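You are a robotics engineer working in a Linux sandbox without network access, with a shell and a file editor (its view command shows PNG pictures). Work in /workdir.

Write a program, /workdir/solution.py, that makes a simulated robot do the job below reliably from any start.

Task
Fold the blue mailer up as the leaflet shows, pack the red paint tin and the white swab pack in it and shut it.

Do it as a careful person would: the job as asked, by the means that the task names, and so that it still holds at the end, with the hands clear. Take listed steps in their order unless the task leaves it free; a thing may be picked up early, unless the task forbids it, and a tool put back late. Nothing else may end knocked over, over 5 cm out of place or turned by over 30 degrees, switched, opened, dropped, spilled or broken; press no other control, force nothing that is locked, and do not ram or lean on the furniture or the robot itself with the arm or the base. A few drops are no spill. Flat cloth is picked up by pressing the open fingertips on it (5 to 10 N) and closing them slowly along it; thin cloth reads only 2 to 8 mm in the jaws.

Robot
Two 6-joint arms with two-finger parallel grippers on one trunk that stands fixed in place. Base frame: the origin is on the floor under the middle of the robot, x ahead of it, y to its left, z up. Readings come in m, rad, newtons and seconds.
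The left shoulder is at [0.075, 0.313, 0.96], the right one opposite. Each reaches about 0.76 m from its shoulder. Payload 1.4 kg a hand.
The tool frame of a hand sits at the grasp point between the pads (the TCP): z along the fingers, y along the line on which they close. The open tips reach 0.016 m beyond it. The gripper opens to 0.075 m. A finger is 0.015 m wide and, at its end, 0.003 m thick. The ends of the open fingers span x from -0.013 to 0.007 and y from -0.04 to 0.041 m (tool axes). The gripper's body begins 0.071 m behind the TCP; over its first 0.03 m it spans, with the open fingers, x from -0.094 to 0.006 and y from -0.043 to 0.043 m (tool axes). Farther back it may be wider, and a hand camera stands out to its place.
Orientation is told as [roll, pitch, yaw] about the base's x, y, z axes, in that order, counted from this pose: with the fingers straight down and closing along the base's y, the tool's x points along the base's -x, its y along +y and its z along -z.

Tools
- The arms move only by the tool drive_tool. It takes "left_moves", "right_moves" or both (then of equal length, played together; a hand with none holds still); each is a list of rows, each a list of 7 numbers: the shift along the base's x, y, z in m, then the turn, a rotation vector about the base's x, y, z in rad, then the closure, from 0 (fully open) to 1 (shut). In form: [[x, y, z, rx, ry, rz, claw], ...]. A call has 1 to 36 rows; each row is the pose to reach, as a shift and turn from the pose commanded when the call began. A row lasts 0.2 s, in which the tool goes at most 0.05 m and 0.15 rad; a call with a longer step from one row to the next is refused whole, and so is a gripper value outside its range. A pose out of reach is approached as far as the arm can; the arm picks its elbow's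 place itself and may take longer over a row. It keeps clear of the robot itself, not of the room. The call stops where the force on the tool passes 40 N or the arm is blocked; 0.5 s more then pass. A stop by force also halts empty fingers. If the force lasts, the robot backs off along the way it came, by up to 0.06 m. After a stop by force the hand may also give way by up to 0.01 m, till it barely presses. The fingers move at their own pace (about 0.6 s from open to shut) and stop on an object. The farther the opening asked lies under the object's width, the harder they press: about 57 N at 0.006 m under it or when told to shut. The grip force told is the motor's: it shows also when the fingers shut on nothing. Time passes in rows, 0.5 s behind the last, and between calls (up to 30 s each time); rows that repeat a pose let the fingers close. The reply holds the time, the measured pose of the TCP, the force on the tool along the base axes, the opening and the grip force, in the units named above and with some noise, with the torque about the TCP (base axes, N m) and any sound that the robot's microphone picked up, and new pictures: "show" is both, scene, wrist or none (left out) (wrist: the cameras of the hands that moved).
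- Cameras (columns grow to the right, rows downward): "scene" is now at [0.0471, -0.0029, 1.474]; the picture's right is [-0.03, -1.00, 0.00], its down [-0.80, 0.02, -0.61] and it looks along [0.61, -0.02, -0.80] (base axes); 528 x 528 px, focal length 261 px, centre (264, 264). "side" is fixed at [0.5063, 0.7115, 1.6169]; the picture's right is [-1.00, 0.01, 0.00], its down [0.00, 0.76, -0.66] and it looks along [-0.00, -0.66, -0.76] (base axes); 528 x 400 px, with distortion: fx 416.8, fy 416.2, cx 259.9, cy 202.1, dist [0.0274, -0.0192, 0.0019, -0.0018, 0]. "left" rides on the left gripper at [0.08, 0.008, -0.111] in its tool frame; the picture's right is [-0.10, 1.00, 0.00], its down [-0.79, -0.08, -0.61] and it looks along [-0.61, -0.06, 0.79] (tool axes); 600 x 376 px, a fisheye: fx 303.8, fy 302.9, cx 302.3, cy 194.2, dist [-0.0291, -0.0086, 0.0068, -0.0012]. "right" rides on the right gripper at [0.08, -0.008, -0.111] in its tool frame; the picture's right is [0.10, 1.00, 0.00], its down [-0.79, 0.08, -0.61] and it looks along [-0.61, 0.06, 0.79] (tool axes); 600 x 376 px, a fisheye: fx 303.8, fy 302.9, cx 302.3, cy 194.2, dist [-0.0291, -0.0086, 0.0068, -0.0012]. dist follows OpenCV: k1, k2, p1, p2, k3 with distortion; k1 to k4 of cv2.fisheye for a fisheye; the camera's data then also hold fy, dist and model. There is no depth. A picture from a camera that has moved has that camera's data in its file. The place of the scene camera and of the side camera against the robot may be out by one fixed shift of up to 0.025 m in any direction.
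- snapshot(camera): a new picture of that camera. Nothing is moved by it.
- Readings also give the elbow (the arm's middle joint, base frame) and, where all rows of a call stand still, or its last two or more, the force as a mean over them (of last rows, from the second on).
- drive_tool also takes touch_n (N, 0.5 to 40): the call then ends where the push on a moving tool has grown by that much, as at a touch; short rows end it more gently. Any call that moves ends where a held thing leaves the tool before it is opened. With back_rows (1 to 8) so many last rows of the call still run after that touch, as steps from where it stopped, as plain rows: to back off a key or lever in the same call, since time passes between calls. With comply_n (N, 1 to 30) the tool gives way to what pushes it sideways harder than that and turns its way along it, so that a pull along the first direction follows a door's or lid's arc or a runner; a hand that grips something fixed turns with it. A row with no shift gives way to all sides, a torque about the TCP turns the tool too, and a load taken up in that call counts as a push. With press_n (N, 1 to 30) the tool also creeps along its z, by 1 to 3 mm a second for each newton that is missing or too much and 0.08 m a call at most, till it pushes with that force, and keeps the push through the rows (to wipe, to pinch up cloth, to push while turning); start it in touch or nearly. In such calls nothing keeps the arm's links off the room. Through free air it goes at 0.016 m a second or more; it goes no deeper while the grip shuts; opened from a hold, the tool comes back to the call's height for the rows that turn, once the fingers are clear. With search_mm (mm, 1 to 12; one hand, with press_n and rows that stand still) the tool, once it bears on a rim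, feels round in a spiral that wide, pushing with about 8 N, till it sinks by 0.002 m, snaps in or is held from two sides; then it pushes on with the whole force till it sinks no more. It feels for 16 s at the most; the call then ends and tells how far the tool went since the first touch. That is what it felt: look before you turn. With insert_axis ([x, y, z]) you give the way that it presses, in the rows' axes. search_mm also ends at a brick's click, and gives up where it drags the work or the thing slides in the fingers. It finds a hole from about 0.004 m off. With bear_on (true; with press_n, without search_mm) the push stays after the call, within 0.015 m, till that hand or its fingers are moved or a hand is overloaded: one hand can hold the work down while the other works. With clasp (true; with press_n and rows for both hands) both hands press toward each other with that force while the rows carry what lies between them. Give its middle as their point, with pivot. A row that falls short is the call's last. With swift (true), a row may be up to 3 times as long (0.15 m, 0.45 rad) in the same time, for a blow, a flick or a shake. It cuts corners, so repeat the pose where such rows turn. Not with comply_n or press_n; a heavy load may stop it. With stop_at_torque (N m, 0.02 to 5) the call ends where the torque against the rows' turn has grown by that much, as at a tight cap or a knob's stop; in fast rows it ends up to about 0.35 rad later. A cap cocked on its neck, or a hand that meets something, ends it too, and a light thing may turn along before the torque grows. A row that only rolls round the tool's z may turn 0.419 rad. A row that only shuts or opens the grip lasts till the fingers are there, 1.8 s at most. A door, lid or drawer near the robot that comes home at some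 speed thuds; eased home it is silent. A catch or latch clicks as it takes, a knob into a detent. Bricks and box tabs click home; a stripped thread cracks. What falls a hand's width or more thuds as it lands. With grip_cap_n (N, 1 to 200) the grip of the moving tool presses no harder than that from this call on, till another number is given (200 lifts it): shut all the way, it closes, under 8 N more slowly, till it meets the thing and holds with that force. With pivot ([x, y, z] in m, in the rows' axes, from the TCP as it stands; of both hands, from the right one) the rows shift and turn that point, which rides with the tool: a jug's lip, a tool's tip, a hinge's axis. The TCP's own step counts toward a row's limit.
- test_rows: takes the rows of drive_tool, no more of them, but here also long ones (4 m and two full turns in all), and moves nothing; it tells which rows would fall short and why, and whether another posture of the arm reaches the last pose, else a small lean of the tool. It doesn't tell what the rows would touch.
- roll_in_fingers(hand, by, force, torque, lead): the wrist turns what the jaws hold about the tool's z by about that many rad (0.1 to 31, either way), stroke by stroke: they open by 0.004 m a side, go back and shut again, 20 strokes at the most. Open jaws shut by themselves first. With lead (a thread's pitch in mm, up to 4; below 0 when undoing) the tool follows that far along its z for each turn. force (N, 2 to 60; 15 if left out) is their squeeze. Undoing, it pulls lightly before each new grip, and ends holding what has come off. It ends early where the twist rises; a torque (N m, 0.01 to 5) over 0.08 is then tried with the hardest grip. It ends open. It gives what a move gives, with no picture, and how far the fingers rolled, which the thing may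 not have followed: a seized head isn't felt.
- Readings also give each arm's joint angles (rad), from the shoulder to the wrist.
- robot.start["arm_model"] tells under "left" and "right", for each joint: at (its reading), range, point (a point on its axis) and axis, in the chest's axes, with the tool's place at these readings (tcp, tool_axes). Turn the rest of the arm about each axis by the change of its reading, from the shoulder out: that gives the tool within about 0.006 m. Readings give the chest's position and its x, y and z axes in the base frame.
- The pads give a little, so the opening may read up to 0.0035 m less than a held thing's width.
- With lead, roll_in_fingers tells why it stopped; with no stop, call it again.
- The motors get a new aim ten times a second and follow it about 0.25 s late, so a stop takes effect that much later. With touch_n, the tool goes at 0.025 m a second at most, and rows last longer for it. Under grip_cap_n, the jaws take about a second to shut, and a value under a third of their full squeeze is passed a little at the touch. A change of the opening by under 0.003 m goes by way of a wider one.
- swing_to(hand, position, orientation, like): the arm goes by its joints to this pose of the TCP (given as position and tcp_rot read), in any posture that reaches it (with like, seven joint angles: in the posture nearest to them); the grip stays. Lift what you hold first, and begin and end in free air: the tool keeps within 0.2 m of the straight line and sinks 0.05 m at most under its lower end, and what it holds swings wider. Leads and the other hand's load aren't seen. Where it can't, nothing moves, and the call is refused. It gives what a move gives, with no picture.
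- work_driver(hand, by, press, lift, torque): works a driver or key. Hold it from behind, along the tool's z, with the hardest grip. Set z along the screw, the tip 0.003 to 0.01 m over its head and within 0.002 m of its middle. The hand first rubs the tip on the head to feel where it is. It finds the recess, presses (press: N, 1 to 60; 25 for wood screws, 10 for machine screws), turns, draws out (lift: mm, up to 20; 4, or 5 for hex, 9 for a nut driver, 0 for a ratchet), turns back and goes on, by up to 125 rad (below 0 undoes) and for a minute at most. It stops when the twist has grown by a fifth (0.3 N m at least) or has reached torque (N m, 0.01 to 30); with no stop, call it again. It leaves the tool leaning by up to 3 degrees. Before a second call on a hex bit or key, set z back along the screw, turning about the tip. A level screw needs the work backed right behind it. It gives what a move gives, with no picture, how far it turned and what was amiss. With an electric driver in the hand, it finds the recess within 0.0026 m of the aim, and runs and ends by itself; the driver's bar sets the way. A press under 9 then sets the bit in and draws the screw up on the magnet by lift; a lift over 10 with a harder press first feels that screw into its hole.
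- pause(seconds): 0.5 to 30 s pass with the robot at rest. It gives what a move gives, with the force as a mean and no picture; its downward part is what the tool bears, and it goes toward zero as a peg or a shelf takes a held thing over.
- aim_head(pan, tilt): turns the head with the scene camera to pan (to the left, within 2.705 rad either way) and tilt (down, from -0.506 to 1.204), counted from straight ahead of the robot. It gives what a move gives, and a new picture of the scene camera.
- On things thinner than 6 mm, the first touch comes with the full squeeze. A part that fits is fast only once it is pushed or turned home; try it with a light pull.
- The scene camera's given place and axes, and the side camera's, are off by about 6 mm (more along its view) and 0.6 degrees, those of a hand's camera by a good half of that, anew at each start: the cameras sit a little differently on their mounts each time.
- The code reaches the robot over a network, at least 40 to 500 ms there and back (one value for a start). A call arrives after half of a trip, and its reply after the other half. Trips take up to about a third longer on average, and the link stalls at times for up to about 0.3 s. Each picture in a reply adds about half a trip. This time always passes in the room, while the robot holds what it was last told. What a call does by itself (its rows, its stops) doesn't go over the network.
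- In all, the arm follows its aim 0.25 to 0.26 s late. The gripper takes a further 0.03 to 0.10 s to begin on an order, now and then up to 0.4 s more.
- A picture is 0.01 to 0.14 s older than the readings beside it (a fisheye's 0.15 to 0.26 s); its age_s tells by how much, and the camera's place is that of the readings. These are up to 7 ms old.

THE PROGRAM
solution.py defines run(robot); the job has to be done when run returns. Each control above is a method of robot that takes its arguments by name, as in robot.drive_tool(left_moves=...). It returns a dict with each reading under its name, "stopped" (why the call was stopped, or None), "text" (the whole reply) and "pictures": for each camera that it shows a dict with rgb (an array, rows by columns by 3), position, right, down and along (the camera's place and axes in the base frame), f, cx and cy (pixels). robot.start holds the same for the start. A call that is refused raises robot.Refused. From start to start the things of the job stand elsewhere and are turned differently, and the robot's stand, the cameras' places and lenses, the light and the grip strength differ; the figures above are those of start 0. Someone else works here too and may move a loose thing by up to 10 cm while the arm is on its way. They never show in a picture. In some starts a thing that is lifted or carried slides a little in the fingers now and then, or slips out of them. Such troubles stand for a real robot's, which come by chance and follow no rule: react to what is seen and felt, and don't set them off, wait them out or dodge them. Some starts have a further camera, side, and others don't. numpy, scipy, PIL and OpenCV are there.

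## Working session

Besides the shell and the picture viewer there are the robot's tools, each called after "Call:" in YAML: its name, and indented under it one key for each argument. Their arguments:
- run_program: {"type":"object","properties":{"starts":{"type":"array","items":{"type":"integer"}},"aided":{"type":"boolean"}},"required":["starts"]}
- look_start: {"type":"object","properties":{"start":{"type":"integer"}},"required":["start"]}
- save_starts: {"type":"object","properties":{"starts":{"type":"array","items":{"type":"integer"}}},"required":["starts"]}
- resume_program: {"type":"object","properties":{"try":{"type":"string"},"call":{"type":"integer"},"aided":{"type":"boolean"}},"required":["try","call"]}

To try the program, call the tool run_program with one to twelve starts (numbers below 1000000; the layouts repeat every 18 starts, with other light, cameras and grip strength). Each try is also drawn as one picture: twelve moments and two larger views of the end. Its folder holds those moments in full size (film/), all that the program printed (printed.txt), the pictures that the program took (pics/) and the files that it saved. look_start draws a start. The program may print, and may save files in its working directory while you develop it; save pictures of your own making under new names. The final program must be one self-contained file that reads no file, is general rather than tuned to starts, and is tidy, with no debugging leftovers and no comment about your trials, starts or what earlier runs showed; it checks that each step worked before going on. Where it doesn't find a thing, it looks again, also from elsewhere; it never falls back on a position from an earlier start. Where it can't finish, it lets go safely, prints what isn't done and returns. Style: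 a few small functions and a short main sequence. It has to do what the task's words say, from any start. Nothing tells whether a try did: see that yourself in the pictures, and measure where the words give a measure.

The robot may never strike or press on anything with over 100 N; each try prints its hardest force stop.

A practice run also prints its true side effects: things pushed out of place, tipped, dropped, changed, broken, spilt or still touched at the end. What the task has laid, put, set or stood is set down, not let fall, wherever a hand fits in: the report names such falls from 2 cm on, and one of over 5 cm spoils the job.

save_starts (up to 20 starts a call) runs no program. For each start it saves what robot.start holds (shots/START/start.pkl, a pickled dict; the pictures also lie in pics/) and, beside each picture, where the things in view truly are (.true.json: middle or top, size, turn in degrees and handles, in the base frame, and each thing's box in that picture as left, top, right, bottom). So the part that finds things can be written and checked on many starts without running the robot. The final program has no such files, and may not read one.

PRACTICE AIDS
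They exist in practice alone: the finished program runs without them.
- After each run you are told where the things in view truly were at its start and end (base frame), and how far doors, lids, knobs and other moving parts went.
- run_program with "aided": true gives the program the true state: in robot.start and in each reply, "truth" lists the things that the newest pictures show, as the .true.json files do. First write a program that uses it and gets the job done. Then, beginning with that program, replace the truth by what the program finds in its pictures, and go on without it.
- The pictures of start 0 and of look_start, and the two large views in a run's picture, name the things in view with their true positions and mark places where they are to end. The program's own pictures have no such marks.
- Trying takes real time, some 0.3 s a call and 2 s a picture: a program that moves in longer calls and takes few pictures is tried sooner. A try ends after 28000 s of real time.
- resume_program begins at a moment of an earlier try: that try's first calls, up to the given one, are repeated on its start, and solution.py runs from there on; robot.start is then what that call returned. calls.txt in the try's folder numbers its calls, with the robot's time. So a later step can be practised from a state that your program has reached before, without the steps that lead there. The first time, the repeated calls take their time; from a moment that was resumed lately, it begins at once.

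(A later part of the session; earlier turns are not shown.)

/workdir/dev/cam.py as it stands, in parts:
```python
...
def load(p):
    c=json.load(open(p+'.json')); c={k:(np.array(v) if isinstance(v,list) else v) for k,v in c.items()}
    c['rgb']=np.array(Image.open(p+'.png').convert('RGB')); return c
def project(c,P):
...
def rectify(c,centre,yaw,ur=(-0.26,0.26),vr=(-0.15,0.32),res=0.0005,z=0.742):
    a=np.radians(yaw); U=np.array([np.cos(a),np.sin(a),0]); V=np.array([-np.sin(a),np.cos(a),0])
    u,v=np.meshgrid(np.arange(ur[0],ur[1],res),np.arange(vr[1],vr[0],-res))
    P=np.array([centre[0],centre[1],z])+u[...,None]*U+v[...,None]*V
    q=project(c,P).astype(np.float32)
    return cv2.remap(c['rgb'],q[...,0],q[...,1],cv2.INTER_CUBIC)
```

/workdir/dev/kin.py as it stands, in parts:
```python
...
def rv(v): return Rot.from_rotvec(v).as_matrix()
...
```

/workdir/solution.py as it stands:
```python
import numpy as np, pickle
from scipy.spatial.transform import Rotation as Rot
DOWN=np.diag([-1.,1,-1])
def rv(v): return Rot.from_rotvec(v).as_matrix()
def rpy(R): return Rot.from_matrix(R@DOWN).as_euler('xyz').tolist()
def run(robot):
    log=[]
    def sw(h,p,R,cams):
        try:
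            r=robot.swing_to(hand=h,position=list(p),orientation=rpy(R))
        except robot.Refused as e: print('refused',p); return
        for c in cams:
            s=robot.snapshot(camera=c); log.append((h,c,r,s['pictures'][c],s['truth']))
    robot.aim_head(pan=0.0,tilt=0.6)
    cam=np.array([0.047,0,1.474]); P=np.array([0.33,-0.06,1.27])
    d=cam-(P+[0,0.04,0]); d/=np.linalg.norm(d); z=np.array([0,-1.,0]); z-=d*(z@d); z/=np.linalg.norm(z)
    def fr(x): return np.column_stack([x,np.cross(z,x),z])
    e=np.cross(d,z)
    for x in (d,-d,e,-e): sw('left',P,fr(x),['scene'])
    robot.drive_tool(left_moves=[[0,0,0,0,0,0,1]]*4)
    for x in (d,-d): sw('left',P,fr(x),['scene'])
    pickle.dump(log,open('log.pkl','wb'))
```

View /workdir/pics/a.png

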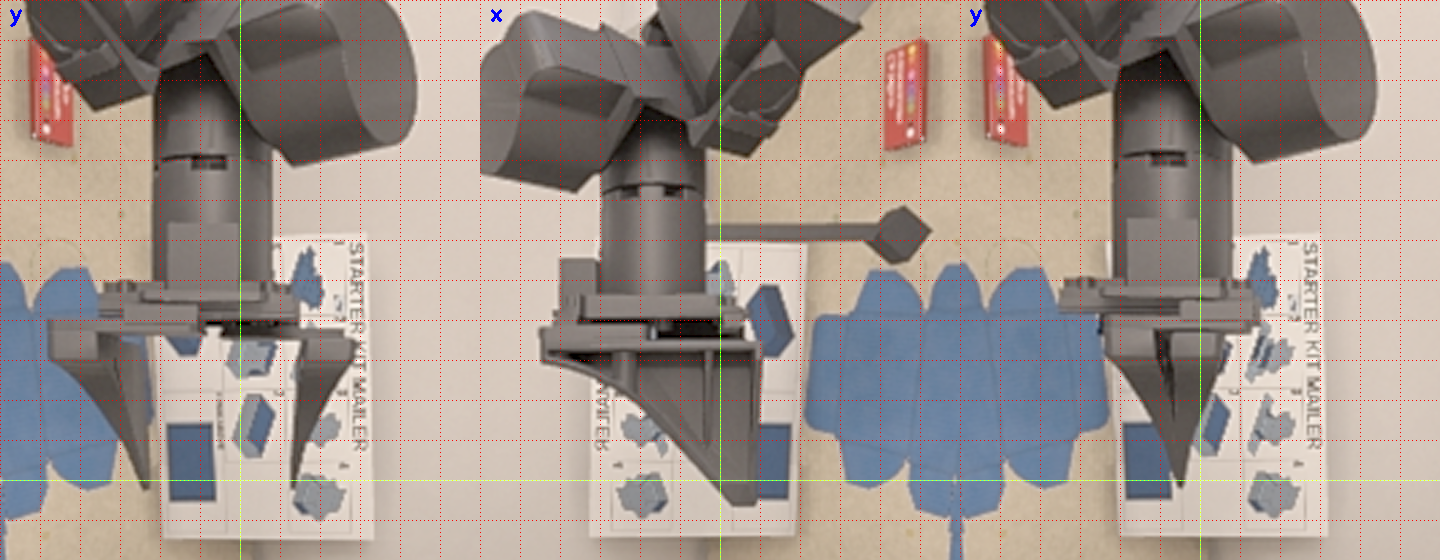

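```bash
cd /workdir
cat > dev/fit0.py <<'EOF'
import sys; sys.path.insert(0,'/workdir/dev')
from cam import *
from kin import *
from scipy.optimize import least_squares
from scipy.ndimage import map_coordinates, gaussian_filter
half=[(0,-123.5),(95,-123.5),(95,-120),(126,-120),(147.6,-108),(147.6,-61),(100,-61),(100,-59),(170,-59),(170,-55),(233,-55),(233,55),(170,55),(170,59),(100,59),(100,61),(147.6,61),(147.6,108),(126,120),(95,120),(87,125),(105,132),(125,153),(142,183),(142,215),(87,234),(87,239),(82,239),(82,280),(77,291),(66,296),(0,296)]
def samples():
    P=np.array(half+[(-u,v) for u,v in half[::-1]],float)/1000; pts=[];nr=[]
    for a,b in zip(P,np.roll(P,-1,0)):
        L=np.linalg.norm(b-a)
        if L<0.012: continue
        t=(b-a)/L
        for s in np.arange(0.004,L-0.003,0.004): pts.append(a+s*t); nr.append([t[1],-t[0]])
    z=np.zeros((len(pts),1)); return np.hstack([pts,z+0.001]),np.hstack([nr,z]),P
def fit(c,centre,yaw):
    im=c['rgb'].astype(float); blue=(im[...,2]-im[...,0])/(im.sum(2)+30); lum=im.sum(2)/3
    pts,nr,_=samples(); R=rv([0,0,np.radians(yaw)]); t=np.array([*centre,0.74])
    def W(x,P): return (P@R.T+t-c['position'])@rv(x[:3]).T+c['position']+x[3:]
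    x=np.zeros(6)
    for rad in (25,15,8,4,3,3):
        q=project(c,W(x,pts)); n=project(c,W(x,pts+0.002*nr))-q
        tg=project(c,W(x,pts+0.002*np.cross(nr,[0,0,1])))-q; tg/=np.linalg.norm(tg,axis=1)[:,None]
        n-=tg*(n*tg).sum(1)[:,None]; n/=np.linalg.norm(n,axis=1)[:,None]
        s=np.arange(-rad-3,rad+3.01,0.25); S=q[:,None]+s[None,:,None]*n[:,None]
        f=lambda I: map_coordinates(I,[S[...,1],S[...,0]],order=1,cval=0)
        B,L,Rd=f(blue),f(lum),f(im[...,0])
        g=(Rd[:,16:-8]-Rd[:,8:-16])*(B[:,:-24]>0.08)*(B[:,24:]<0)*(L[:,24:]>70)
        k=g.argmax(1); ok=g.max(1)>10; tgt=q+s[12:-12][k][:,None]*n
        r=least_squares(lambda x:((project(c,W(x,pts[ok]))-tgt[ok])*n[ok]).sum(1),x,loss='cauchy',f_scale=max(0.5,rad/6)); x=r.x
    c2=dict(c); Q=rv(x[:3]).T
    c2['position']=c['position']-Q@x[3:]
    for k in ('right','down','along'): c2[k]=Q@c[k]
    return c2,x,ok.sum(),np.median(np.abs(r.fun))
if __name__=='__main__':
    np.set_printoptions(precision=4,suppress=True)
    log=pickle.load(open('runs/003_start0/log.pkl','rb')); acc=0;ws=0
    for h,c,r,p,t in log:
        if c=='scene': continue
        c2,x,n,e=fit(p,[0.447,0.069],-66.6)
        tp=np.array(r[h+'_position']); Q=rv(x[:3]).T
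        print(h,np.degrees(-x[:3]),'tcp err',Q@(tp-p['position'])+c2['position']-tp,n,e)
        im=rectify(c2,[0.447,0.069],-66.6,ur=(-0.25,0.25),vr=(-0.14,0.31),res=0.0004,z=0.741).astype(float)
        w=cv2.erode((im.max(2)>75).astype(np.uint8)|cv2.morphologyEx((im.max(2)>75).astype(np.uint8),cv2.MORPH_CLOSE,np.ones((15,15))),np.ones((15,15)))[...,None]
        acc=acc+im*w+(im*w)[:,::-1]; ws=ws+w+w[:,::-1]
    im=np.clip(1.3*acc/np.maximum(ws,1),0,255).astype(np.uint8)[:,550:].copy()
    P=samples()[2]
    for u,v in P:
        cv2.circle(im,(int(round((u+0.25)/0.0004-550)),int(round((0.31-v)/0.0004))),2,(255,0,0),-1)
    Image.fromarray(im).save('pics/a.png')
EOF
python3 dev/fit0.py
```

```text
left [-0.045   0.091   4.2189] tcp err [-0.0031 -0.0024  0.007 ] 277 0.4567116872352028
left [-0.3423 -0.7303  3.9874] tcp err [-0.0053  0.0026  0.0028] 243 0.4874674044129589
left [-0.6895 -0.3585  4.082 ] tcp err [-0.0023  0.0035  0.0016] 215 0.4814440618372171
left [-3.3746  0.0716  2.5414] tcp err [-0.002   0.0046 -0.0037] 147 0.42340177845677746
right [-0.4168  0.6521 -0.6606] tcp err [ 0.0017 -0.0019 -0.0091] 283 0.479872745844221
right [-1.2495  0.686  -0.9701] tcp err [-0.0007  0.0004 -0.0069] 213 0.5276940818041508
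```

View /workdir/pics/a.png

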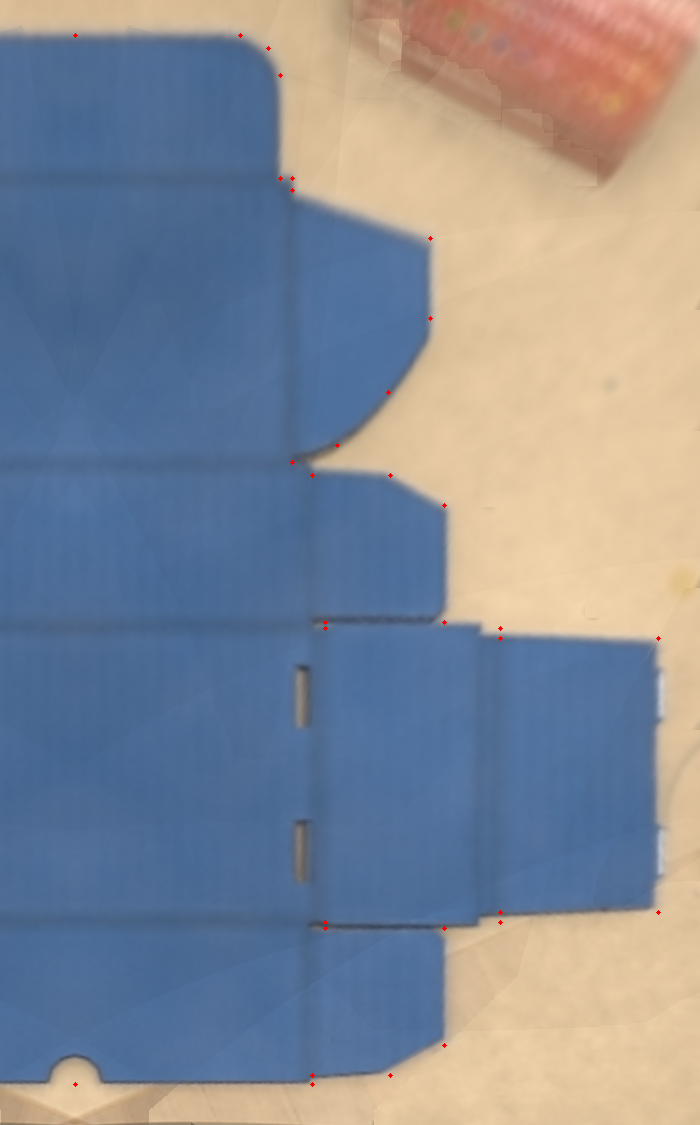

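```bash
cd /workdir; cat > dev/lib0.py <<'EOF'
import numpy as np, pickle, cv2
from scipy.spatial.transform import Rotation as Rot
from scipy.optimize import least_squares
from scipy.ndimage import map_coordinates
np.set_printoptions(precision=1,suppress=True,linewidth=200)
DOWN=np.diag([-1.,1,-1]); HANDS=('left','right'); rad=np.radians
def rv(v): return Rot.from_rotvec(v).as_matrix()
def logR(R): return Rot.from_matrix(R).as_rotvec()
def rpy2R(o): return Rot.from_euler('xyz',o).as_matrix()@DOWN
def project(c,P):
    d=np.asarray(P,float)-c['position']
    x,y,z=d@c['right'],d@c['down'],d@c['along']
    m=c.get('model')
    if m=='fisheye':
        r=np.hypot(x,y)+1e-12; t=np.arctan2(r,z); k=c['dist']; t2=t*t
        s=t*(1+t2*(k[0]+t2*(k[1]+t2*(k[2]+t2*k[3]))))/r; a,b=x*s,y*s
    else: a,b=x/z,y/z
    return np.stack([c['cx']+c['f']*a,c['cy']+c.get('fy',c['f'])*b],-1)
half=[(11,-123),(95,-123),(95,-120),(124,-119),(148,-108),(148,-65),(144,-61),(100,-60),(163,-60),(163,-56.5),(233,-53.5),(233,53.5),(163,56.5),(163,60),(100,60),(144,61),(148,65),(148,108),(124,120),(95,121.5),(90,126),(105,131.5),(118,143),(130,158),(142,177),(142,215),(87,231),(87,239),(82,239),(82,280),(77,291),(66,296),(0,296)]
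def samples():
    P=np.array(half+[(-u,v) for u,v in half[::-1]],float)/1000; pts=[];nr=[]
    for a,b in zip(P,np.roll(P,-1,0)):
        L=np.linalg.norm(b-a)
        if L<0.012 or abs(abs(a[1]+b[1])/2-0.0605)<0.001 or a[0]*b[0]<0: continue
        t=(b-a)/L
        for s in np.arange(0.004,L-0.003,0.004): pts.append(a+s*t); nr.append([t[1],-t[0]])
    z=np.zeros((len(pts),1)); return np.hstack([pts,z+0.001]),np.hstack([nr,z]),P
def fitcam(c,t,R):
    im=c['rgb'].astype(float); blue=(im[...,2]-im[...,0])/(im.sum(2)+30); lum=im.sum(2)/3
    pts,nr,_=samples()
    def W(x,P): return (P@R.T+t-c['position'])@rv(x[:3]).T+c['position']+x[3:]
    x=np.zeros(6)
    for rad in (25,15,8,4,3,3):
        q=project(c,W(x,pts)); n=project(c,W(x,pts+0.002*nr))-q
        tg=project(c,W(x,pts+0.002*np.cross(nr,[0,0,1])))-q; tg/=np.linalg.norm(tg,axis=1)[:,None]
        n-=tg*(n*tg).sum(1)[:,None]; n/=np.linalg.norm(n,axis=1)[:,None]
        s=np.arange(-rad-3,rad+3.01,0.25); S=q[:,None]+s[None,:,None]*n[:,None]
        f=lambda I: map_coordinates(I,[S[...,1],S[...,0]],order=1,cval=0)
        B,L,Rd=f(blue),f(lum),f(im[...,0])
        g=(Rd[:,16:-8]-Rd[:,8:-16])*(B[:,:-24]>0.08)*(B[:,24:]<0)*(L[:,24:]>70)
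        k=g.argmax(1); ok=g.max(1)>10; tgt=q+s[12:-12][k][:,None]*n
        r=least_squares(lambda x:((project(c,W(x,pts[ok]))-tgt[ok])*n[ok]).sum(1),x,loss='cauchy',f_scale=max(0.5,rad/6)); x=r.x
    Q=rv(x[:3]).T
    return Q,c['position']-Q@x[3:],ok.sum(),np.median(np.abs(r.fun))
def tool(yaw=0,lean=0,toward=0):
    """yaw deg about vertical; tip leans by lean deg toward the azimuth (deg, 0=+u, 90=+v); mailer frame. yaw 0: camera at -v."""
    a=rad(toward)
    return rv(rad(lean)*np.array([np.sin(a),-np.cos(a),0]))@rv([0,0,rad(90+yaw)])@DOWN
class Bot:
    def __init__(s,robot):
        s.r=robot; s.last=robot.start; s.log=[]; s.out=open('out.txt','w'); s.th={}
        s.cmd={h:[np.array(s.last[h+'_position']),rpy2R(s.last[h+'_tcp_rot']),1-s.last[h+'_width']/0.075] for h in HANDS}
        for h in HANDS: s.cmd[h][2]=float(np.clip(s.cmd[h][2],0,1))
        s.dp={h:np.zeros(3) for h in HANDS}; s.dR={h:np.eye(3) for h in HANDS}
        s.truth(robot.start); s.setbox()
    def p(s,*a): print(*a,file=s.out,flush=True)
    def truth(s,r):
        t=r.get('truth') or []
        s.seen={x['name']:x for x in (t['things'] if isinstance(t,dict) else t)}; s.th.update(s.seen)
    def setbox(s):
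        m=s.th['blue mailer']; s.t=np.array([*m['centre'][:2],0.74]); s.R=rv([0,0,rad(m['yaw'])])
    def read(s,h): return np.array(s.last[h+'_position']),rpy2R(s.last[h+'_tcp_rot'])
    def tip(s,h,off=(0,0,16)):
        p,R=s.read(h); return (s.R.T@(p+s.dp[h]+s.dR[h]@R@np.array(off)/1000-s.t))*1000
    def pose(s,h,tip,R,off=(0,0,16)):
        Rw=s.R@R; p=s.t+s.R@np.array(tip)/1000-Rw@np.array(off)/1000
        return p-s.dp[h],s.dR[h].T@Rw
    def go(s,speed=0.045,hold=0,kw={},**paths):
        rows={}
        for h,path in paths.items():
            cur=s.cmd[h]; L=[]
            for w in path:
                p,R=s.pose(h,w[0],w[1],*w[3:]) if w[0] is not None else cur[:2]; g=w[2]
                d=logR(R@cur[1].T); n=int(max(1,np.ceil(np.linalg.norm(p-cur[0])/speed),np.ceil(np.linalg.norm(d)/0.14)))
                for k in range(1,n+1): L.append([cur[0]+(p-cur[0])*k/n,rv(d*k/n)@cur[1],cur[2]+(g-cur[2])*k/n])
                cur=L[-1]
            rows[h]=L
        N=max(map(len,rows.values()))+hold
        for h in rows: rows[h]+=[rows[h][-1]]*(N-len(rows[h]))
        for i in range(0,N,36):
            a={h+'_moves':[[*map(float,p-s.cmd[h][0]),*map(float,logR(R@s.cmd[h][1].T)),float(np.clip(g,0,1))] for p,R,g in L[i:i+36]] for h,L in rows.items()}
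            r=s.last=s.r.drive_tool(**a,**kw)
            for h,L in rows.items(): s.cmd[h]=list(L[i:i+36][-1])
            s.log.append((r,{h:list(s.cmd[h]) for h in HANDS}))
            for h in rows:
                s.p(f"t={r['time']:.1f}",h,'tip',s.tip(h),'lag',s.R.T@(s.read(h)[0]-s.cmd[h][0])*1000,'F',s.R.T@np.array(r[h+'_contact_force']),'w',r[h+'_width'])
            extra=[l for l in r['text'].split('\n') if not l.startswith(('left_','right_','time','chest','head','left joints','right joints'))]
            if extra or r['stopped']: s.p('   >>',r['stopped'],extra)
            if r['stopped']:
                for h in rows: s.cmd[h][:2]=s.read(h)
                break
        return r
    def snap(s,cam='scene',tag=''):
        r=s.r.snapshot(camera=cam); s.truth(r); m=s.seen.get('blue mailer',{})
        s.p('SNAP',tag,m.get('centre'),m.get('yaw'),m.get('tilt'),{n[12:]:t['now'] for n,t in s.seen.items() if 'now' in t and abs(t['now'])>0.5})
        return r['pictures'][cam]
    def calib(s,h):
        s.last=s.r.pause(seconds=0.5); c=s.snap(h); Q,pos,n,e=fitcam(c,s.t,s.R); p,R=s.read(h)
        s.dR[h]=Q; s.dp[h]=Q@(p-c['position'])+pos-p; s.p('calib',h,np.degrees(logR(Q)),s.dp[h]*1000,n,round(e,2))
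    def done(s): pickle.dump(s.log,open('log.pkl','wb'))
EOF
cat > dev/e1.py <<'EOF'
def run(robot):
    b=Bot(robot); L,R='left','right'
    TL=tool(0,20,0); TR=tool(90,30,90)
    b.go(left=[((-120,0,200),TL,0),((-120,0,90),TL,0)],right=[((200,-100,200),tool(45,20,90),0)])
    b.calib(L)
    b.go(left=[((-130,0,20),TL,1)])
    for z in (10,5,0,-5,-10,-15): b.go(left=[((-130,0,z),TL,1)],hold=2)
    b.go(right=[((50,-110,80),TR,0)]); b.calib(R)
    b.go(right=[((50,-140,20),TR,1)])
    for z in (10,5,0,-4): b.go(right=[((50,-140,z),TR,1)],hold=2)
    for v in (-130,-124,-119,-115): b.go(right=[((50,v,-4),TR,1)],hold=2)
    b.snap(R,'pushed')
    b.go(speed=0.005,right=[((50,-112,10),TR,1),((50,-105,25),TR,1)]); b.snap(R,'lifted')
    def arc(a,r=45): return ((50,-59-r*np.cos(rad(a))-3*np.sin(rad(a)),1+r*np.sin(rad(a))-3*np.cos(rad(a))),TR,1)
    prev=30
    for a in (60,90,120,145):
        b.go(speed=0.01,right=[arc(x) for x in range(max(30,prev-30),a+1,15)],hold=2); b.snap(R,f'at {a}')
        b.go(speed=0.01,right=[arc(x) for x in range(a,max(15,a-70),-15)]); b.snap(R,f'released {a}'); prev=a-30
    b.last=robot.pause(seconds=10); b.snap(R,'10 s later'); b.snap('scene')
    b.done()
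EOF
cat dev/lib0.py dev/e1.py > solution.py
```

```text
(no output)
```

Call:
run_program:
  starts: [13]
  aided: true

```text
start 13: the program ran to its end; ended at 70 s after 44 calls; force stops 0; side effects: kit box left side is still touched; picture: runs/005_start13/film.png
truly, at the start (base frame, m): blue mailer middle [0.439, -0.055, 0.741], turned -84.0 degrees; red paint tin middle [0.586, 0.311, 0.749], turned -91.0 degrees; blue mailer inside top [0.443, -0.055, 0.743], turned -84.0 degrees; white swab pack middle [0.619, -0.37, 0.75], turned -122.0 degrees; blue mailer right inner wall middle [0.459, -0.256, 0.741], turned to 0.0 degrees (shut 90.0, open 0.0); blue mailer left inner wall middle [0.418, 0.146, 0.741], turned to 0.0 degrees (shut 90.0, open 0.0); blue mailer right front ear middle [0.361, -0.185, 0.741], turned to -0.0 degrees (shut 90.0, open 0.0); blue mailer right wall top middle [0.455, -0.221, 0.741], turned to 0.0 degrees (shut 90.0, open 0.0); blue mailer left wall top middle [0.422, 0.111, 0.741], turned to 0.0 degrees (shut 90.0, open 0.0); measuring jug middle [0.67, 0.65, 0.982], turned 100.0 degrees
truly, at the end (base frame, m): blue mailer middle [0.439, -0.055, 0.741], turned -84.0 degrees; red paint tin middle [0.586, 0.311, 0.749], turned -91.0 degrees; blue mailer inside top [0.443, -0.055, 0.743], turned -84.0 degrees; white swab pack middle [0.619, -0.37, 0.75], turned -122.0 degrees; blue mailer left outer wall middle [0.425, 0.075, 0.741], turned to -0.0 degrees (shut 90.0, open 0.0); blue mailer left wall top middle [0.422, 0.111, 0.741], turned to 0.0 degrees (shut 90.0, open 0.0); blue mailer left inner wall middle [0.418, 0.146, 0.742], turned to -0.0 degrees (shut 90.0, open 0.0); blue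 mailer front wall middle [0.348, -0.065, 0.741], turned to 0.0 degrees (shut 90.0, open 0.0); blue mailer left front ear middle [0.337, 0.056, 0.741], turned to 0.0 degrees (shut 90.0, open 0.0); blue mailer right front ear middle [0.361, -0.185, 0.742], turned to -0.0 degrees (shut 90.0, open 0.0); blue mailer left back ear middle [0.516, 0.074, 0.741], turned to 0.0 degrees (shut 90.0, open 0.0); blue mailer right outer wall middle [0.452, -0.186, 0.741], turned to -0.0 degrees (shut 90.0, open 0.0); blue mailer right wall top middle [0.455, -0.221, 0.741], turned to -0.0 degrees (shut 90.0, open 0.0); blue mailer back wall middle [0.53, -0.046, 0.741], turned to 0.0 degrees (shut 90.0, open 0.0); blue mailer right inner wall middle [0.459, -0.256, 0.741], turned to 0.0 degrees (shut 90.0, open 0.0); blue mailer left lid wing middle [0.609, 0.073, 0.741], turned to 0.0 degrees (shut 90.0, open 0.0)
truly, parts that move: blue mailer right inner wall turns from 90 (shut) to 0 (open) degrees: 0 at the start, 0 to 0 on the way, 0 at the end; blue mailer left inner wall turns from 90 (shut) to 0 (open) degrees: 0 at the start, 0 to 0 on the way, -0 at the end; blue mailer right front ear turns from 90 (shut) to 0 (open) degrees: -0 at the start, -0 to -0 on the way, -0 at the end; blue mailer right wall top turns from 90 (shut) to 0 (open) degrees: 0 at the start, 0 to 0 on the way, -0 at the end; blue mailer left wall top turns from 90 (shut) to 0 (open) degrees: 0 at the start, 0 to 0 on the way, 0 at the end; blue mailer left outer wall turns from 90 (shut) to 0 (open) degrees: -0 at the start, -0 to -0 on the way, -0 at the end; blue mailer left back ear turns from 90 (shut) to 0 (open) degrees: 0 at the start, 0 to 0 on the way, 0 at the end; blue mailer left front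 ear turns from 90 (shut) to 0 (open) degrees: -0 at the start, -0 to -0 on the way, 0 at the end
```

```bash
cd /workdir; cat $(ls -d runs/* | tail -1)/out.txt
```

```text
t=3.1 left tip [-120.3    3.5   97.7] lag [-0.3  3.3  7.7] F [-0.5  0.1  1.8] w 0.0751
t=3.1 right tip [ 198.4 -100.   202.6] lag [-1.5 -0.1  2.6] F [ 0.6  0.4 -0.1] w 0.0751
SNAP  [0.439, -0.055, 0.741] -84.0 0 {}
calib left [2.3 1.  2.2] [ 4.2  6.6 -9.9] 264 0.48
t=6.1 left tip [-126.8    2.7   26.8] lag [3.2 2.4 6.8] F [0.9 1.  2.2] w 0.0
t=7.5 left tip [-127.     2.1   15.9] lag [3.  1.9 5.9] F [-0.1 -0.1  1.4] w 0.0
t=8.9 left tip [-127.2    1.9   10.7] lag [2.8 1.8 5.7] F [-0.  -2.1  0.6] w 0.0
t=10.3 left tip [-127.2    2.3    5.9] lag [2.8 2.2 5.9] F [ 1.  -0.   0.7] w 0.0
t=11.7 left tip [-127.6    2.2    0. ] lag [2.4 2.1 5. ] F [ 0.4 -0.2  0.5] w 0.0
t=13.1 left tip [-126.9    3.4   -3.9] lag [3.1 3.1 6.1] F [0.7 0.5 0.6] w 0.0
t=14.4 left tip [-126.8    3.1   -4.7] lag [ 3.1  2.9 10.3] F [-0.2 -0.6  2.4] w 0.0
t=16.4 right tip [  48.1 -108.5   84.2] lag [-1.8  1.5  4.2] F [ 0.1 -0.6  2.2] w 0.0751
SNAP  [0.439, -0.055, 0.741] -84.0 0 {}
calib right [-0.9 -1.8  1.9] [ 4.8  3.6 -0.7] 222 0.25
t=19.4 right tip [  47.5 -136.4   24.5] lag [-2.4  3.5  4.5] F [-0.7  0.7  1.1] w 0.0
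t=20.8 right tip [  47.9 -137.4   13.5] lag [-2.   2.6  3.5] F [0.5 0.  1.9] w 0.0
t=22.1 right tip [  47.8 -137.3    7.4] lag [-2.1  2.7  2.4] F [-0.2  1.2  1.9] w 0.0
t=23.5 right tip [  48.4 -138.2    3.3] lag [-1.5  1.7  3.3] F [-0.8 -0.1  1.7] w 0.0
t=24.9 right tip [  48.6 -138.3   -1.6] lag [-1.3  1.7  2.4] F [-0.7  1.3  0.6] w 0.0
t=26.2 right tip [  52.9 -132.3   -2.3] lag [ 2.9 -2.3  1.7] F [ 0.5 -1.7  1. ] w 0.0
t=27.6 right tip [  52.7 -126.6   -1.9] lag [ 2.6 -2.6  2.1] F [ 0.2 -0.6  2.1] w 0.0
t=29.0 right tip [  51.  -120.5   -1.1] lag [ 1.  -1.5  2.9] F [ 0.6 -1.2  1.1] w 0.0
t=30.4 right tip [  50.5 -116.    -1.6] lag [ 0.4 -1.1  2.4] F [ 1.6 -1.7  1.2] w 0.0
SNAP pushed [0.439, -0.055, 0.741] -84.0 0 {}
t=33.0 right tip [  53.1 -108.8   20.9] lag [ 2.9 -3.8 -4. ] F [ 0.5 -0.9 -2. ] w 0.0
SNAP lifted [0.439, -0.055, 0.741] -84.0 0 {}
t=35.5 right tip [ 52.7 -87.7  33.9] lag [ 2.5 -3.5 -4.5] F [-0.  -0.4 -2. ] w 0.0
SNAP at 60 [0.439, -0.055, 0.741] -84.0 0 {}
t=37.7 right tip [ 49.4 -97.3  24.4] lag [-0.5  2.1  3.5] F [0.2 0.7 0.9] w 0.0
SNAP released 60 [0.439, -0.055, 0.741] -84.0 0 {}
t=41.1 right tip [ 49.8 -62.1  47.6] lag [-0.1 -0.3  1.5] F [ 0.8 -1.7  0.3] w 0.0
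SNAP at 90 [0.439, -0.055, 0.741] -84.0 0 {}
t=44.1 right tip [ 47.9 -98.1  24. ] lag [-2.   1.4  3.1] F [-0.4  1.   0.8] w 0.0
SNAP released 90 [0.439, -0.055, 0.741] -84.0 0 {}
t=48.3 right tip [ 51.  -41.2  43. ] lag [ 1.  -2.2  1.5] F [ 1.4 -2.9  0.5] w 0.0
SNAP at 120 [0.439, -0.055, 0.741] -84.0 0 {}
t=51.3 right tip [ 52.  -85.3  34.2] lag [ 1.9 -0.9 -4.1] F [-1.1  2.2 -1.5] w 0.0
SNAP released 120 [0.439, -0.055, 0.741] -84.0 0 {}
t=55.0 right tip [ 51.5 -33.4  35.7] lag [ 1.4 -4.1  0.8] F [ 0.7 -2.   1.7] w 0.0
SNAP at 145 [0.439, -0.055, 0.741] -84.0 0 {}
t=58.0 right tip [ 49.7 -64.6  43. ] lag [-0.3  1.4 -2.5] F [-0.9  1.3 -0.5] w 0.0
SNAP released 145 [0.439, -0.055, 0.741] -84.0 0 {}
SNAP 10 s later [0.439, -0.055, 0.741] -84.0 0 {}
SNAP  [0.439, -0.055, 0.741] -84.0 0 {}
```

```bash
cd /workdir; cat > dev/mon.py <<'EOF'
#!/usr/bin/env python3
# usage: mon.py RUN cols scale names...   (names: prefix of pics, or 'all', or cam name, or a:b index slice with cam)
import sys,glob,os
from PIL import Image, ImageDraw
run=sys.argv[1]
run=sorted(glob.glob('/workdir/runs/*'))[-1] if run=='last' else glob.glob(f'/workdir/runs/{run}*')[0]
cols=int(sys.argv[2]); sc=float(sys.argv[3]); fs=[]
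allf=[f for f in sorted(glob.glob(run+'/pics/*.png')) if not os.path.basename(f).startswith('000')]
for a in sys.argv[4:]:
    if a=='list': print(' '.join(os.path.basename(f)[:-4] for f in allf)); sys.exit()
    if '@' in a:
        cam,sl=a.split('@'); L=[f for f in allf if cam in os.path.basename(f)]; fs+=eval(f'L[{sl}]') if ':' in sl else [L[int(i)] for i in sl.split(',')]
    else: fs+=[f for f in allf if a=='all' or a in os.path.basename(f)]
ims=[]
for f in fs:
    im=Image.open(f).convert('RGB'); n=os.path.basename(f)[:-4]
    if 'left' in n or 'right' in n: im=im.rotate(180).crop((60,0,540,376))
    elif 'scene' in n: im=im.crop((124,130,404,350)).resize((480,376),Image.LANCZOS)
    else: im=im.crop((120,90,440,340)).resize((480,376),Image.LANCZOS)
    im=im.resize((int(480*sc),int(376*sc)),Image.LANCZOS); ImageDraw.Draw(im).text((3,3),n,fill=(255,0,0)); ims.append(im)
w,h=ims[0].size; W=Image.new('RGB',(w*min(cols,len(ims)),h*((len(ims)+cols-1)//cols)))
for i,im in enumerate(ims): W.paste(im,(w*(i%cols),h*(i//cols)))
W.save('/workdir/pics/a.png')
EOF
python3 dev/mon.py last 2 1.3 right@1,2; cat runs/005*/calls.txt | sed -n '14,24p' | tr '\n' ';'
```

```text
14 19.4 s drive_tool;15 20.8 s drive_tool;16 22.1 s drive_tool;17 23.5 s drive_tool;18 24.9 s drive_tool;19 26.2 s drive_tool;20 27.6 s drive_tool;21 29.0 s drive_tool;22 30.4 s drive_tool;23 30.6 s snapshot;24 33.0 s drive_tool;
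```

View /workdir/pics/a.png

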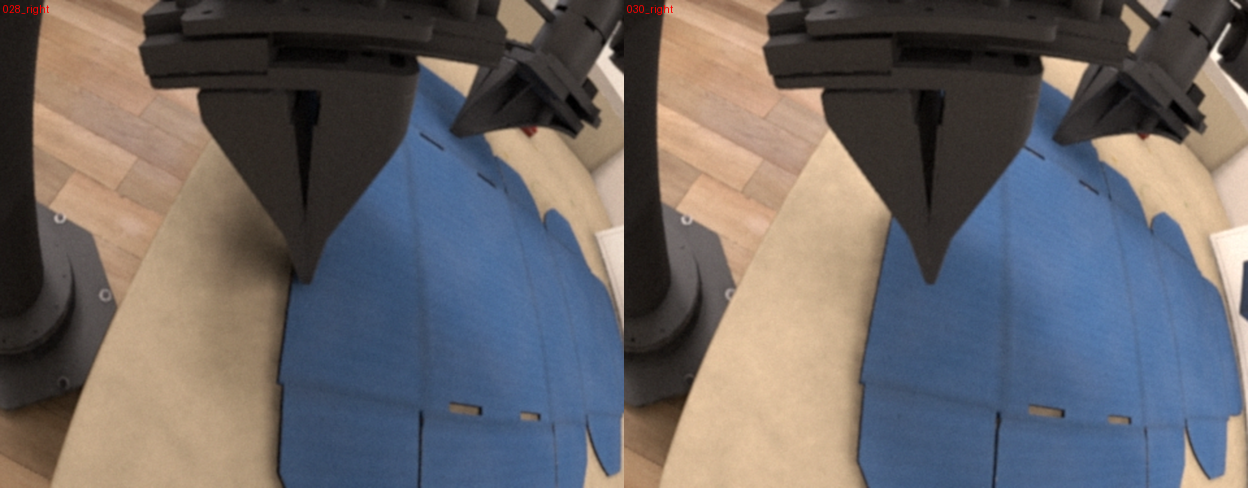

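```bash
cd /workdir; python3 - <<'EOF'
s=open('dev/lib0.py').read()
s=s.replace("        s.truth(robot.start); s.setbox()\n","""        s.truth(robot.start); s.states={}
        if 'STATE' in globals(): s.__dict__.update(pickle.loads(STATE))
        else: s.setbox()
    def save(s):
        s.states[round(s.last['time'],1)]=pickle.dumps({k:getattr(s,k) for k in ('cmd','dp','dR','t','R','th')})
        pickle.dump(s.states,open('states.pkl','wb'))
""")
s=s.replace("                break\n        return r","                break\n        s.save()\n        return r")
open('dev/lib0.py','w').write(s)
EOF
cat > dev/build0.py <<'EOF'
import sys,pickle,glob
src=open('/workdir/dev/lib0.py').read()
if len(sys.argv)>2:
    d=glob.glob(f'/workdir/runs/{sys.argv[2]}*')[0]; st=pickle.load(open(d+'/states.pkl','rb')); t=float(sys.argv[3]); k=min(st,key=lambda x:abs(x-t))
    src+=f'\nSTATE={st[k]!r}\n'
    print(d,k,[l for l in open(d+'/calls.txt') if abs(float(l.split()[1])-k)<0.11])
open('/workdir/solution.py','w').write(src+open(f'/workdir/dev/{sys.argv[1]}.py').read())
EOF
cat > dev/e2.py <<'EOF'
def run(robot):
    b=Bot(robot); L,R='left','right'
    TL=tool(0,20,0); TR=tool(90,30,90)
    b.dp[L]=np.array([4.2,6.6,-9.9])/1000; b.dR[L]=rv(rad([2.3,1,2.2])); b.dp[R]=np.array([4.8,3.6,-.7])/1000; b.dR[R]=rv(rad([-.9,-1.8,1.9]))
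    b.cmd[L]=[*b.pose(L,(-130,0,-15),TL),1]; b.cmd[R]=[*b.pose(R,(50,-140,-4),TR),1]
    b.go(left=[((-130,0,-22),TL,1)],right=[((50,-140,-10),TR,1)],hold=1)
    b.go(right=[((50,-140,-15),TR,1)],hold=1)
    for v in (-128,-122,-116,-110): b.go(speed=0.003,right=[((50,v,-13),TR,1)],hold=1)
    b.snap(R,'pushed')
    b.go(speed=0.003,right=[((50,-110,5),TR,1)]); b.snap(R,'lifted')
    b.go(speed=0.003,right=[((50,-103,25),TR,1)]); b.snap(R,'lifted')
    b.done()
EOF
python3 dev/build0.py e2
```

```text
(no output)
```

Call:
resume_program:
  try: "005_start13"
  call: 18
  aided: true

```text
start 13: the program ran to its end; ended at 40 s after 11 calls; force stops 0; side effects: kit box left side is still touched; picture: runs/006_start13/film.png
truly, at the start (base frame, m): blue mailer middle [0.439, -0.055, 0.741], turned -84.0 degrees; red paint tin middle [0.586, 0.311, 0.749], turned -91.0 degrees; blue mailer inside top [0.443, -0.055, 0.743], turned -84.0 degrees; white swab pack middle [0.619, -0.37, 0.75], turned -122.0 degrees; blue mailer right inner wall middle [0.459, -0.256, 0.741], turned to 0.0 degrees (shut 90.0, open 0.0); blue mailer left inner wall middle [0.418, 0.146, 0.741], turned to 0.0 degrees (shut 90.0, open 0.0); blue mailer right front ear middle [0.361, -0.185, 0.741], turned to -0.0 degrees (shut 90.0, open 0.0); blue mailer right wall top middle [0.455, -0.221, 0.741], turned to 0.0 degrees (shut 90.0, open 0.0); blue mailer left wall top middle [0.422, 0.111, 0.741], turned to 0.0 degrees (shut 90.0, open 0.0); measuring jug middle [0.67, 0.65, 0.982], turned 100.0 degrees
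truly, at the end (base frame, m): blue mailer middle [0.439, -0.055, 0.741], turned -84.0 degrees; red paint tin middle [0.586, 0.311, 0.749], turned -91.0 degrees; blue mailer inside top [0.443, -0.055, 0.743], turned -84.0 degrees; white swab pack middle [0.619, -0.37, 0.75], turned -122.0 degrees; blue mailer left outer wall middle [0.425, 0.075, 0.741], turned to -0.0 degrees (shut 90.0, open 0.0); blue mailer left wall top middle [0.422, 0.111, 0.741], turned to 0.0 degrees (shut 90.0, open 0.0); blue mailer front wall middle [0.348, -0.065, 0.741], turned to 0.0 degrees (shut 90.0, open 0.0); blue mailer left inner wall middle [0.418, 0.146, 0.742], turned to -0.0 degrees (shut 90.0, open 0.0); blue mailer right front ear middle [0.361, -0.185, 0.742], turned to -0.0 degrees (shut 90.0, open 0.0); blue mailer left front ear middle [0.337, 0.056, 0.741], turned to 0.0 degrees (shut 90.0, open 0.0); blue mailer left back ear middle [0.516, 0.074, 0.741], turned to 0.0 degrees (shut 90.0, open 0.0); blue mailer right outer wall middle [0.452, -0.186, 0.741], turned to -0.0 degrees (shut 90.0, open 0.0); blue mailer back wall middle [0.53, -0.046, 0.741], turned to 0.0 degrees (shut 90.0, open 0.0); blue mailer right wall top middle [0.455, -0.221, 0.741], turned to -0.0 degrees (shut 90.0, open 0.0); blue mailer left lid wing middle [0.609, 0.073, 0.741], turned to 0.0 degrees (shut 90.0, open 0.0); blue mailer right inner wall middle [0.459, -0.256, 0.741], turned to 0.0 degrees (shut 90.0, open 0.0)
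truly, parts that move: blue mailer right inner wall turns from 90 (shut) to 0 (open) degrees: 0 at the start, 0 to 0 on the way, 0 at the end; blue mailer left inner wall turns from 90 (shut) to 0 (open) degrees: 0 at the start, 0 to 0 on the way, -0 at the end; blue mailer right front ear turns from 90 (shut) to 0 (open) degrees: -0 at the start, -0 to -0 on the way, -0 at the end; blue mailer right wall top turns from 90 (shut) to 0 (open) degrees: 0 at the start, 0 to 0 on the way, -0 at the end; blue mailer left wall top turns from 90 (shut) to 0 (open) degrees: 0 at the start, 0 to 0 on the way, 0 at the end; blue mailer left outer wall turns from 90 (shut) to 0 (open) degrees: -0 at the start, -0 to -0 on the way, -0 at the end; blue mailer left back ear turns from 90 (shut) to 0 (open) degrees: 0 at the start, 0 to 0 on the way, 0 at the end; blue mailer left front ear turns from 90 (shut) to 0 (open) degrees: -0 at the start, -0 to -0 on the way, 0 at the end
```

```bash
cd /workdir; cat $(ls -d runs/* | tail -1)/out.txt; python3 dev/mon.py last 3 1 right@-3:
```

```text
t=26.1 left tip [-126.2    3.    -5.3] lag [ 3.6  2.9 16.7] F [-1.6 -1.6  5.7] w 0.0
t=26.1 right tip [  48.7 -138.5   -4.8] lag [-1.2  1.5  5.1] F [-0.5 -0.4  5.2] w 0.0
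t=27.2 right tip [  49.6 -137.8   -5.4] lag [-0.5  2.   9.4] F [ 0.8 -4.3 10. ] w 0.0
t=29.2 right tip [  50.1 -136.9   -5.5] lag [-0.1 -9.   7.4] F [ -0.  -12.8  15.3] w 0.0
t=30.6 right tip [  50.3 -136.8   -5.4] lag [ -0.  -14.6   7.6] F [ -0.7 -15.6  18.7] w 0.0
t=32.1 right tip [  50.8 -136.3   -5.2] lag [  0.4 -19.9   8. ] F [ -1.5 -18.9  22.8] w 0.0
t=33.7 right tip [  50.9 -136.1   -5.2] lag [  0.5 -25.4   8.1] F [ -2.2 -21.4  25.4] w 0.0
SNAP pushed [0.439, -0.055, 0.741] -84.0 0 {}
t=36.3 right tip [  52.9 -117.3    2.1] lag [ 2.8 -6.9 -2.7] F [ 2.  -1.2 -0.7] w 0.0
SNAP lifted [0.439, -0.055, 0.741] -84.0 0 {}
t=39.1 right tip [  50.8 -107.7   19.9] lag [ 0.8 -4.5 -5.1] F [-0.7 -0.  -2.3] w 0.0
SNAP lifted [0.439, -0.055, 0.741] -84.0 0 {}
```

View /workdir/pics/a.png

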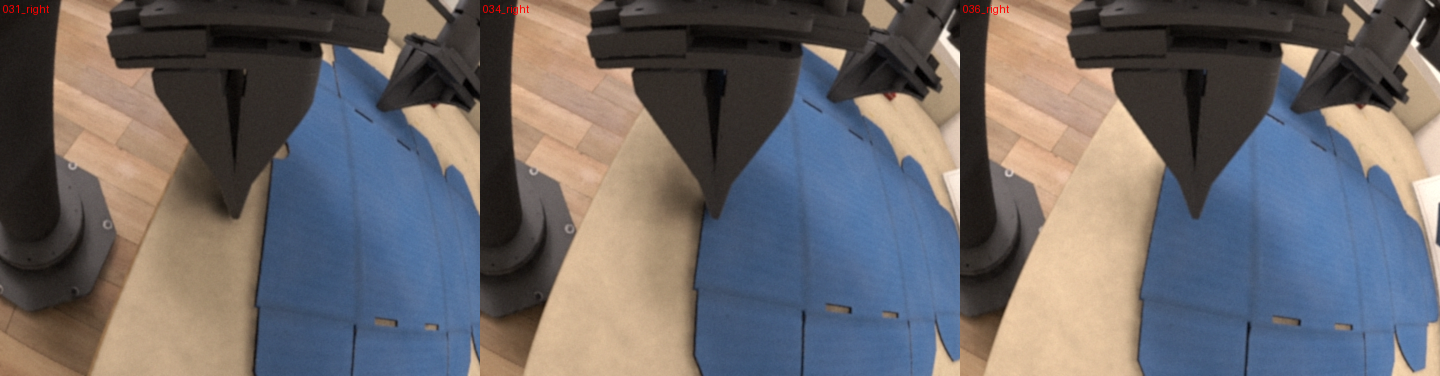

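```bash
cd /workdir; cat > dev/e2.py <<'EOF'
def run(robot):
    b=Bot(robot); L,R='left','right'
    ang=lambda: b.th['blue mailer front wall']['now']
    for lean,dz,push in ((15,-2.5,7),(30,-2,7),(0,-3,9),(15,-4,14),(45,-2,10)):
        TR=tool(90,lean,90); b.p('== try',lean,dz,push)
        b.go(right=[((50,-136,20),TR,1)]); b.go(speed=0.008,right=[((50,-136,-13),TR,1)]); z0=b.tip(R)[2]
        b.go(speed=0.003,right=[((50,-136,z0+dz),TR,1),((50,-123+push/2,z0+dz),TR,1)])
        b.go(speed=0.003,right=[((50,-123+push,z0+dz),TR,1)])
        b.go(speed=0.003,right=[((50,-123+push+2,z0+18),TR,1)]); b.snap(R,'lifted')
        if ang()>5: break
    else: return
    def arc(a,r=45): return ((50,-59-r*np.cos(rad(a))-3*np.sin(rad(a)),z0+1+r*np.sin(rad(a))-3*np.cos(rad(a))),TR,1)
    b.go(speed=0.005,right=[arc(30,52)]); b.snap(R,'30')
    prev=30
    for a in (60,90,120,145):
        b.go(speed=0.015,right=[arc(x) for x in range(prev,a+1,15)]); b.snap(R,f'at {a}')
        prev=max(15,a-60)
        b.go(speed=0.015,right=[arc(x) for x in range(a,prev-1,-15)]); b.snap(R,f'released {a}')
    b.last=robot.pause(seconds=5); b.snap(R,'5 s later')
    b.done()
EOF
python3 dev/build0.py e2 006 39.1
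```

```text
/workdir/runs/006_start13 39.1 ['28 39.1 s drive_tool\n']
```

Call:
resume_program:
  try: "006_start13"
  call: 28
  aided: true

```text
start 13: the program ran to its end; ended at 88 s after 30 calls; force stops 0; side effects: kit box left side is still touched; picture: runs/007_start13/film.png
truly, at the start (base frame, m): blue mailer middle [0.439, -0.055, 0.741], turned -84.0 degrees; red paint tin middle [0.586, 0.311, 0.749], turned -91.0 degrees; blue mailer inside top [0.443, -0.055, 0.743], turned -84.0 degrees; white swab pack middle [0.619, -0.37, 0.75], turned -122.0 degrees; blue mailer right inner wall middle [0.459, -0.256, 0.741], turned to 0.0 degrees (shut 90.0, open 0.0); blue mailer left inner wall middle [0.418, 0.146, 0.741], turned to 0.0 degrees (shut 90.0, open 0.0); blue mailer right front ear middle [0.361, -0.185, 0.741], turned to -0.0 degrees (shut 90.0, open 0.0); blue mailer right wall top middle [0.455, -0.221, 0.741], turned to 0.0 degrees (shut 90.0, open 0.0); blue mailer left wall top middle [0.422, 0.111, 0.741], turned to 0.0 degrees (shut 90.0, open 0.0); measuring jug middle [0.67, 0.65, 0.982], turned 100.0 degrees
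truly, at the end (base frame, m): blue mailer middle [0.44, -0.056, 0.741], turned -84.0 degrees; red paint tin middle [0.586, 0.311, 0.749], turned -91.0 degrees; blue mailer inside top [0.444, -0.055, 0.743], turned -84.0 degrees; white swab pack middle [0.619, -0.37, 0.75], turned -122.0 degrees; blue mailer left outer wall middle [0.426, 0.074, 0.741], turned to -0.0 degrees (shut 90.0, open 0.0); blue mailer left wall top middle [0.422, 0.11, 0.741], turned to 0.1 degrees (shut 90.0, open 0.0); blue mailer left inner wall middle [0.418, 0.145, 0.742], turned to -0.0 degrees (shut 90.0, open 0.0); blue mailer left front ear middle [0.337, 0.055, 0.742], turned to 0.0 degrees (shut 90.0, open 0.0); blue mailer left back ear middle [0.517, 0.075, 0.742], turned to 0.0 degrees (shut 90.0, open 0.0); blue mailer front wall middle [0.35, -0.066, 0.742], turned to 0.2 degrees (shut 90.0, open 0.0); blue mailer right front ear middle [0.364, -0.186, 0.742], turned to -0.0 degrees (shut 90.0, open 0.0); blue mailer back wall middle [0.531, -0.046, 0.741], turned to 0.0 degrees (shut 90.0, open 0.0); blue mailer right outer wall middle [0.455, -0.186, 0.741], turned to -0.0 degrees (shut 90.0, open 0.0); blue mailer left lid wing middle [0.609, 0.075, 0.742], turned to 0.0 degrees (shut 90.0, open 0.0); blue mailer right wall top middle [0.459, -0.222, 0.741], turned to -0.0 degrees (shut 90.0, open 0.0); blue mailer right inner wall middle [0.463, -0.257, 0.741], turned to 0.0 degrees (shut 90.0, open 0.0)
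truly, parts that move: blue mailer right inner wall turns from 90 (shut) to 0 (open) degrees: 0 at the start, 0 to 0 on the way, 0 at the end; blue mailer left inner wall turns from 90 (shut) to 0 (open) degrees: 0 at the start, 0 to 0 on the way, -0 at the end; blue mailer right front ear turns from 90 (shut) to 0 (open) degrees: -0 at the start, -0 to -0 on the way, -0 at the end; blue mailer right wall top turns from 90 (shut) to 0 (open) degrees: 0 at the start, 0 to 0 on the way, -0 at the end; blue mailer left wall top turns from 90 (shut) to 0 (open) degrees: 0 at the start, 0 to 0.1 on the way, 0.1 at the end; blue mailer left outer wall turns from 90 (shut) to 0 (open) degrees: -0 at the start, -0 to -0 on the way, -0 at the end; blue mailer front wall turns from 90 (shut) to 0 (open) degrees: 0 at the start, 0 to 0.4 on the way, 0.2 at the end; blue mailer left front ear turns from 90 (shut) to 0 (open) degrees: 0 at the start, 0 to 0 on the way, 0 at the end
```

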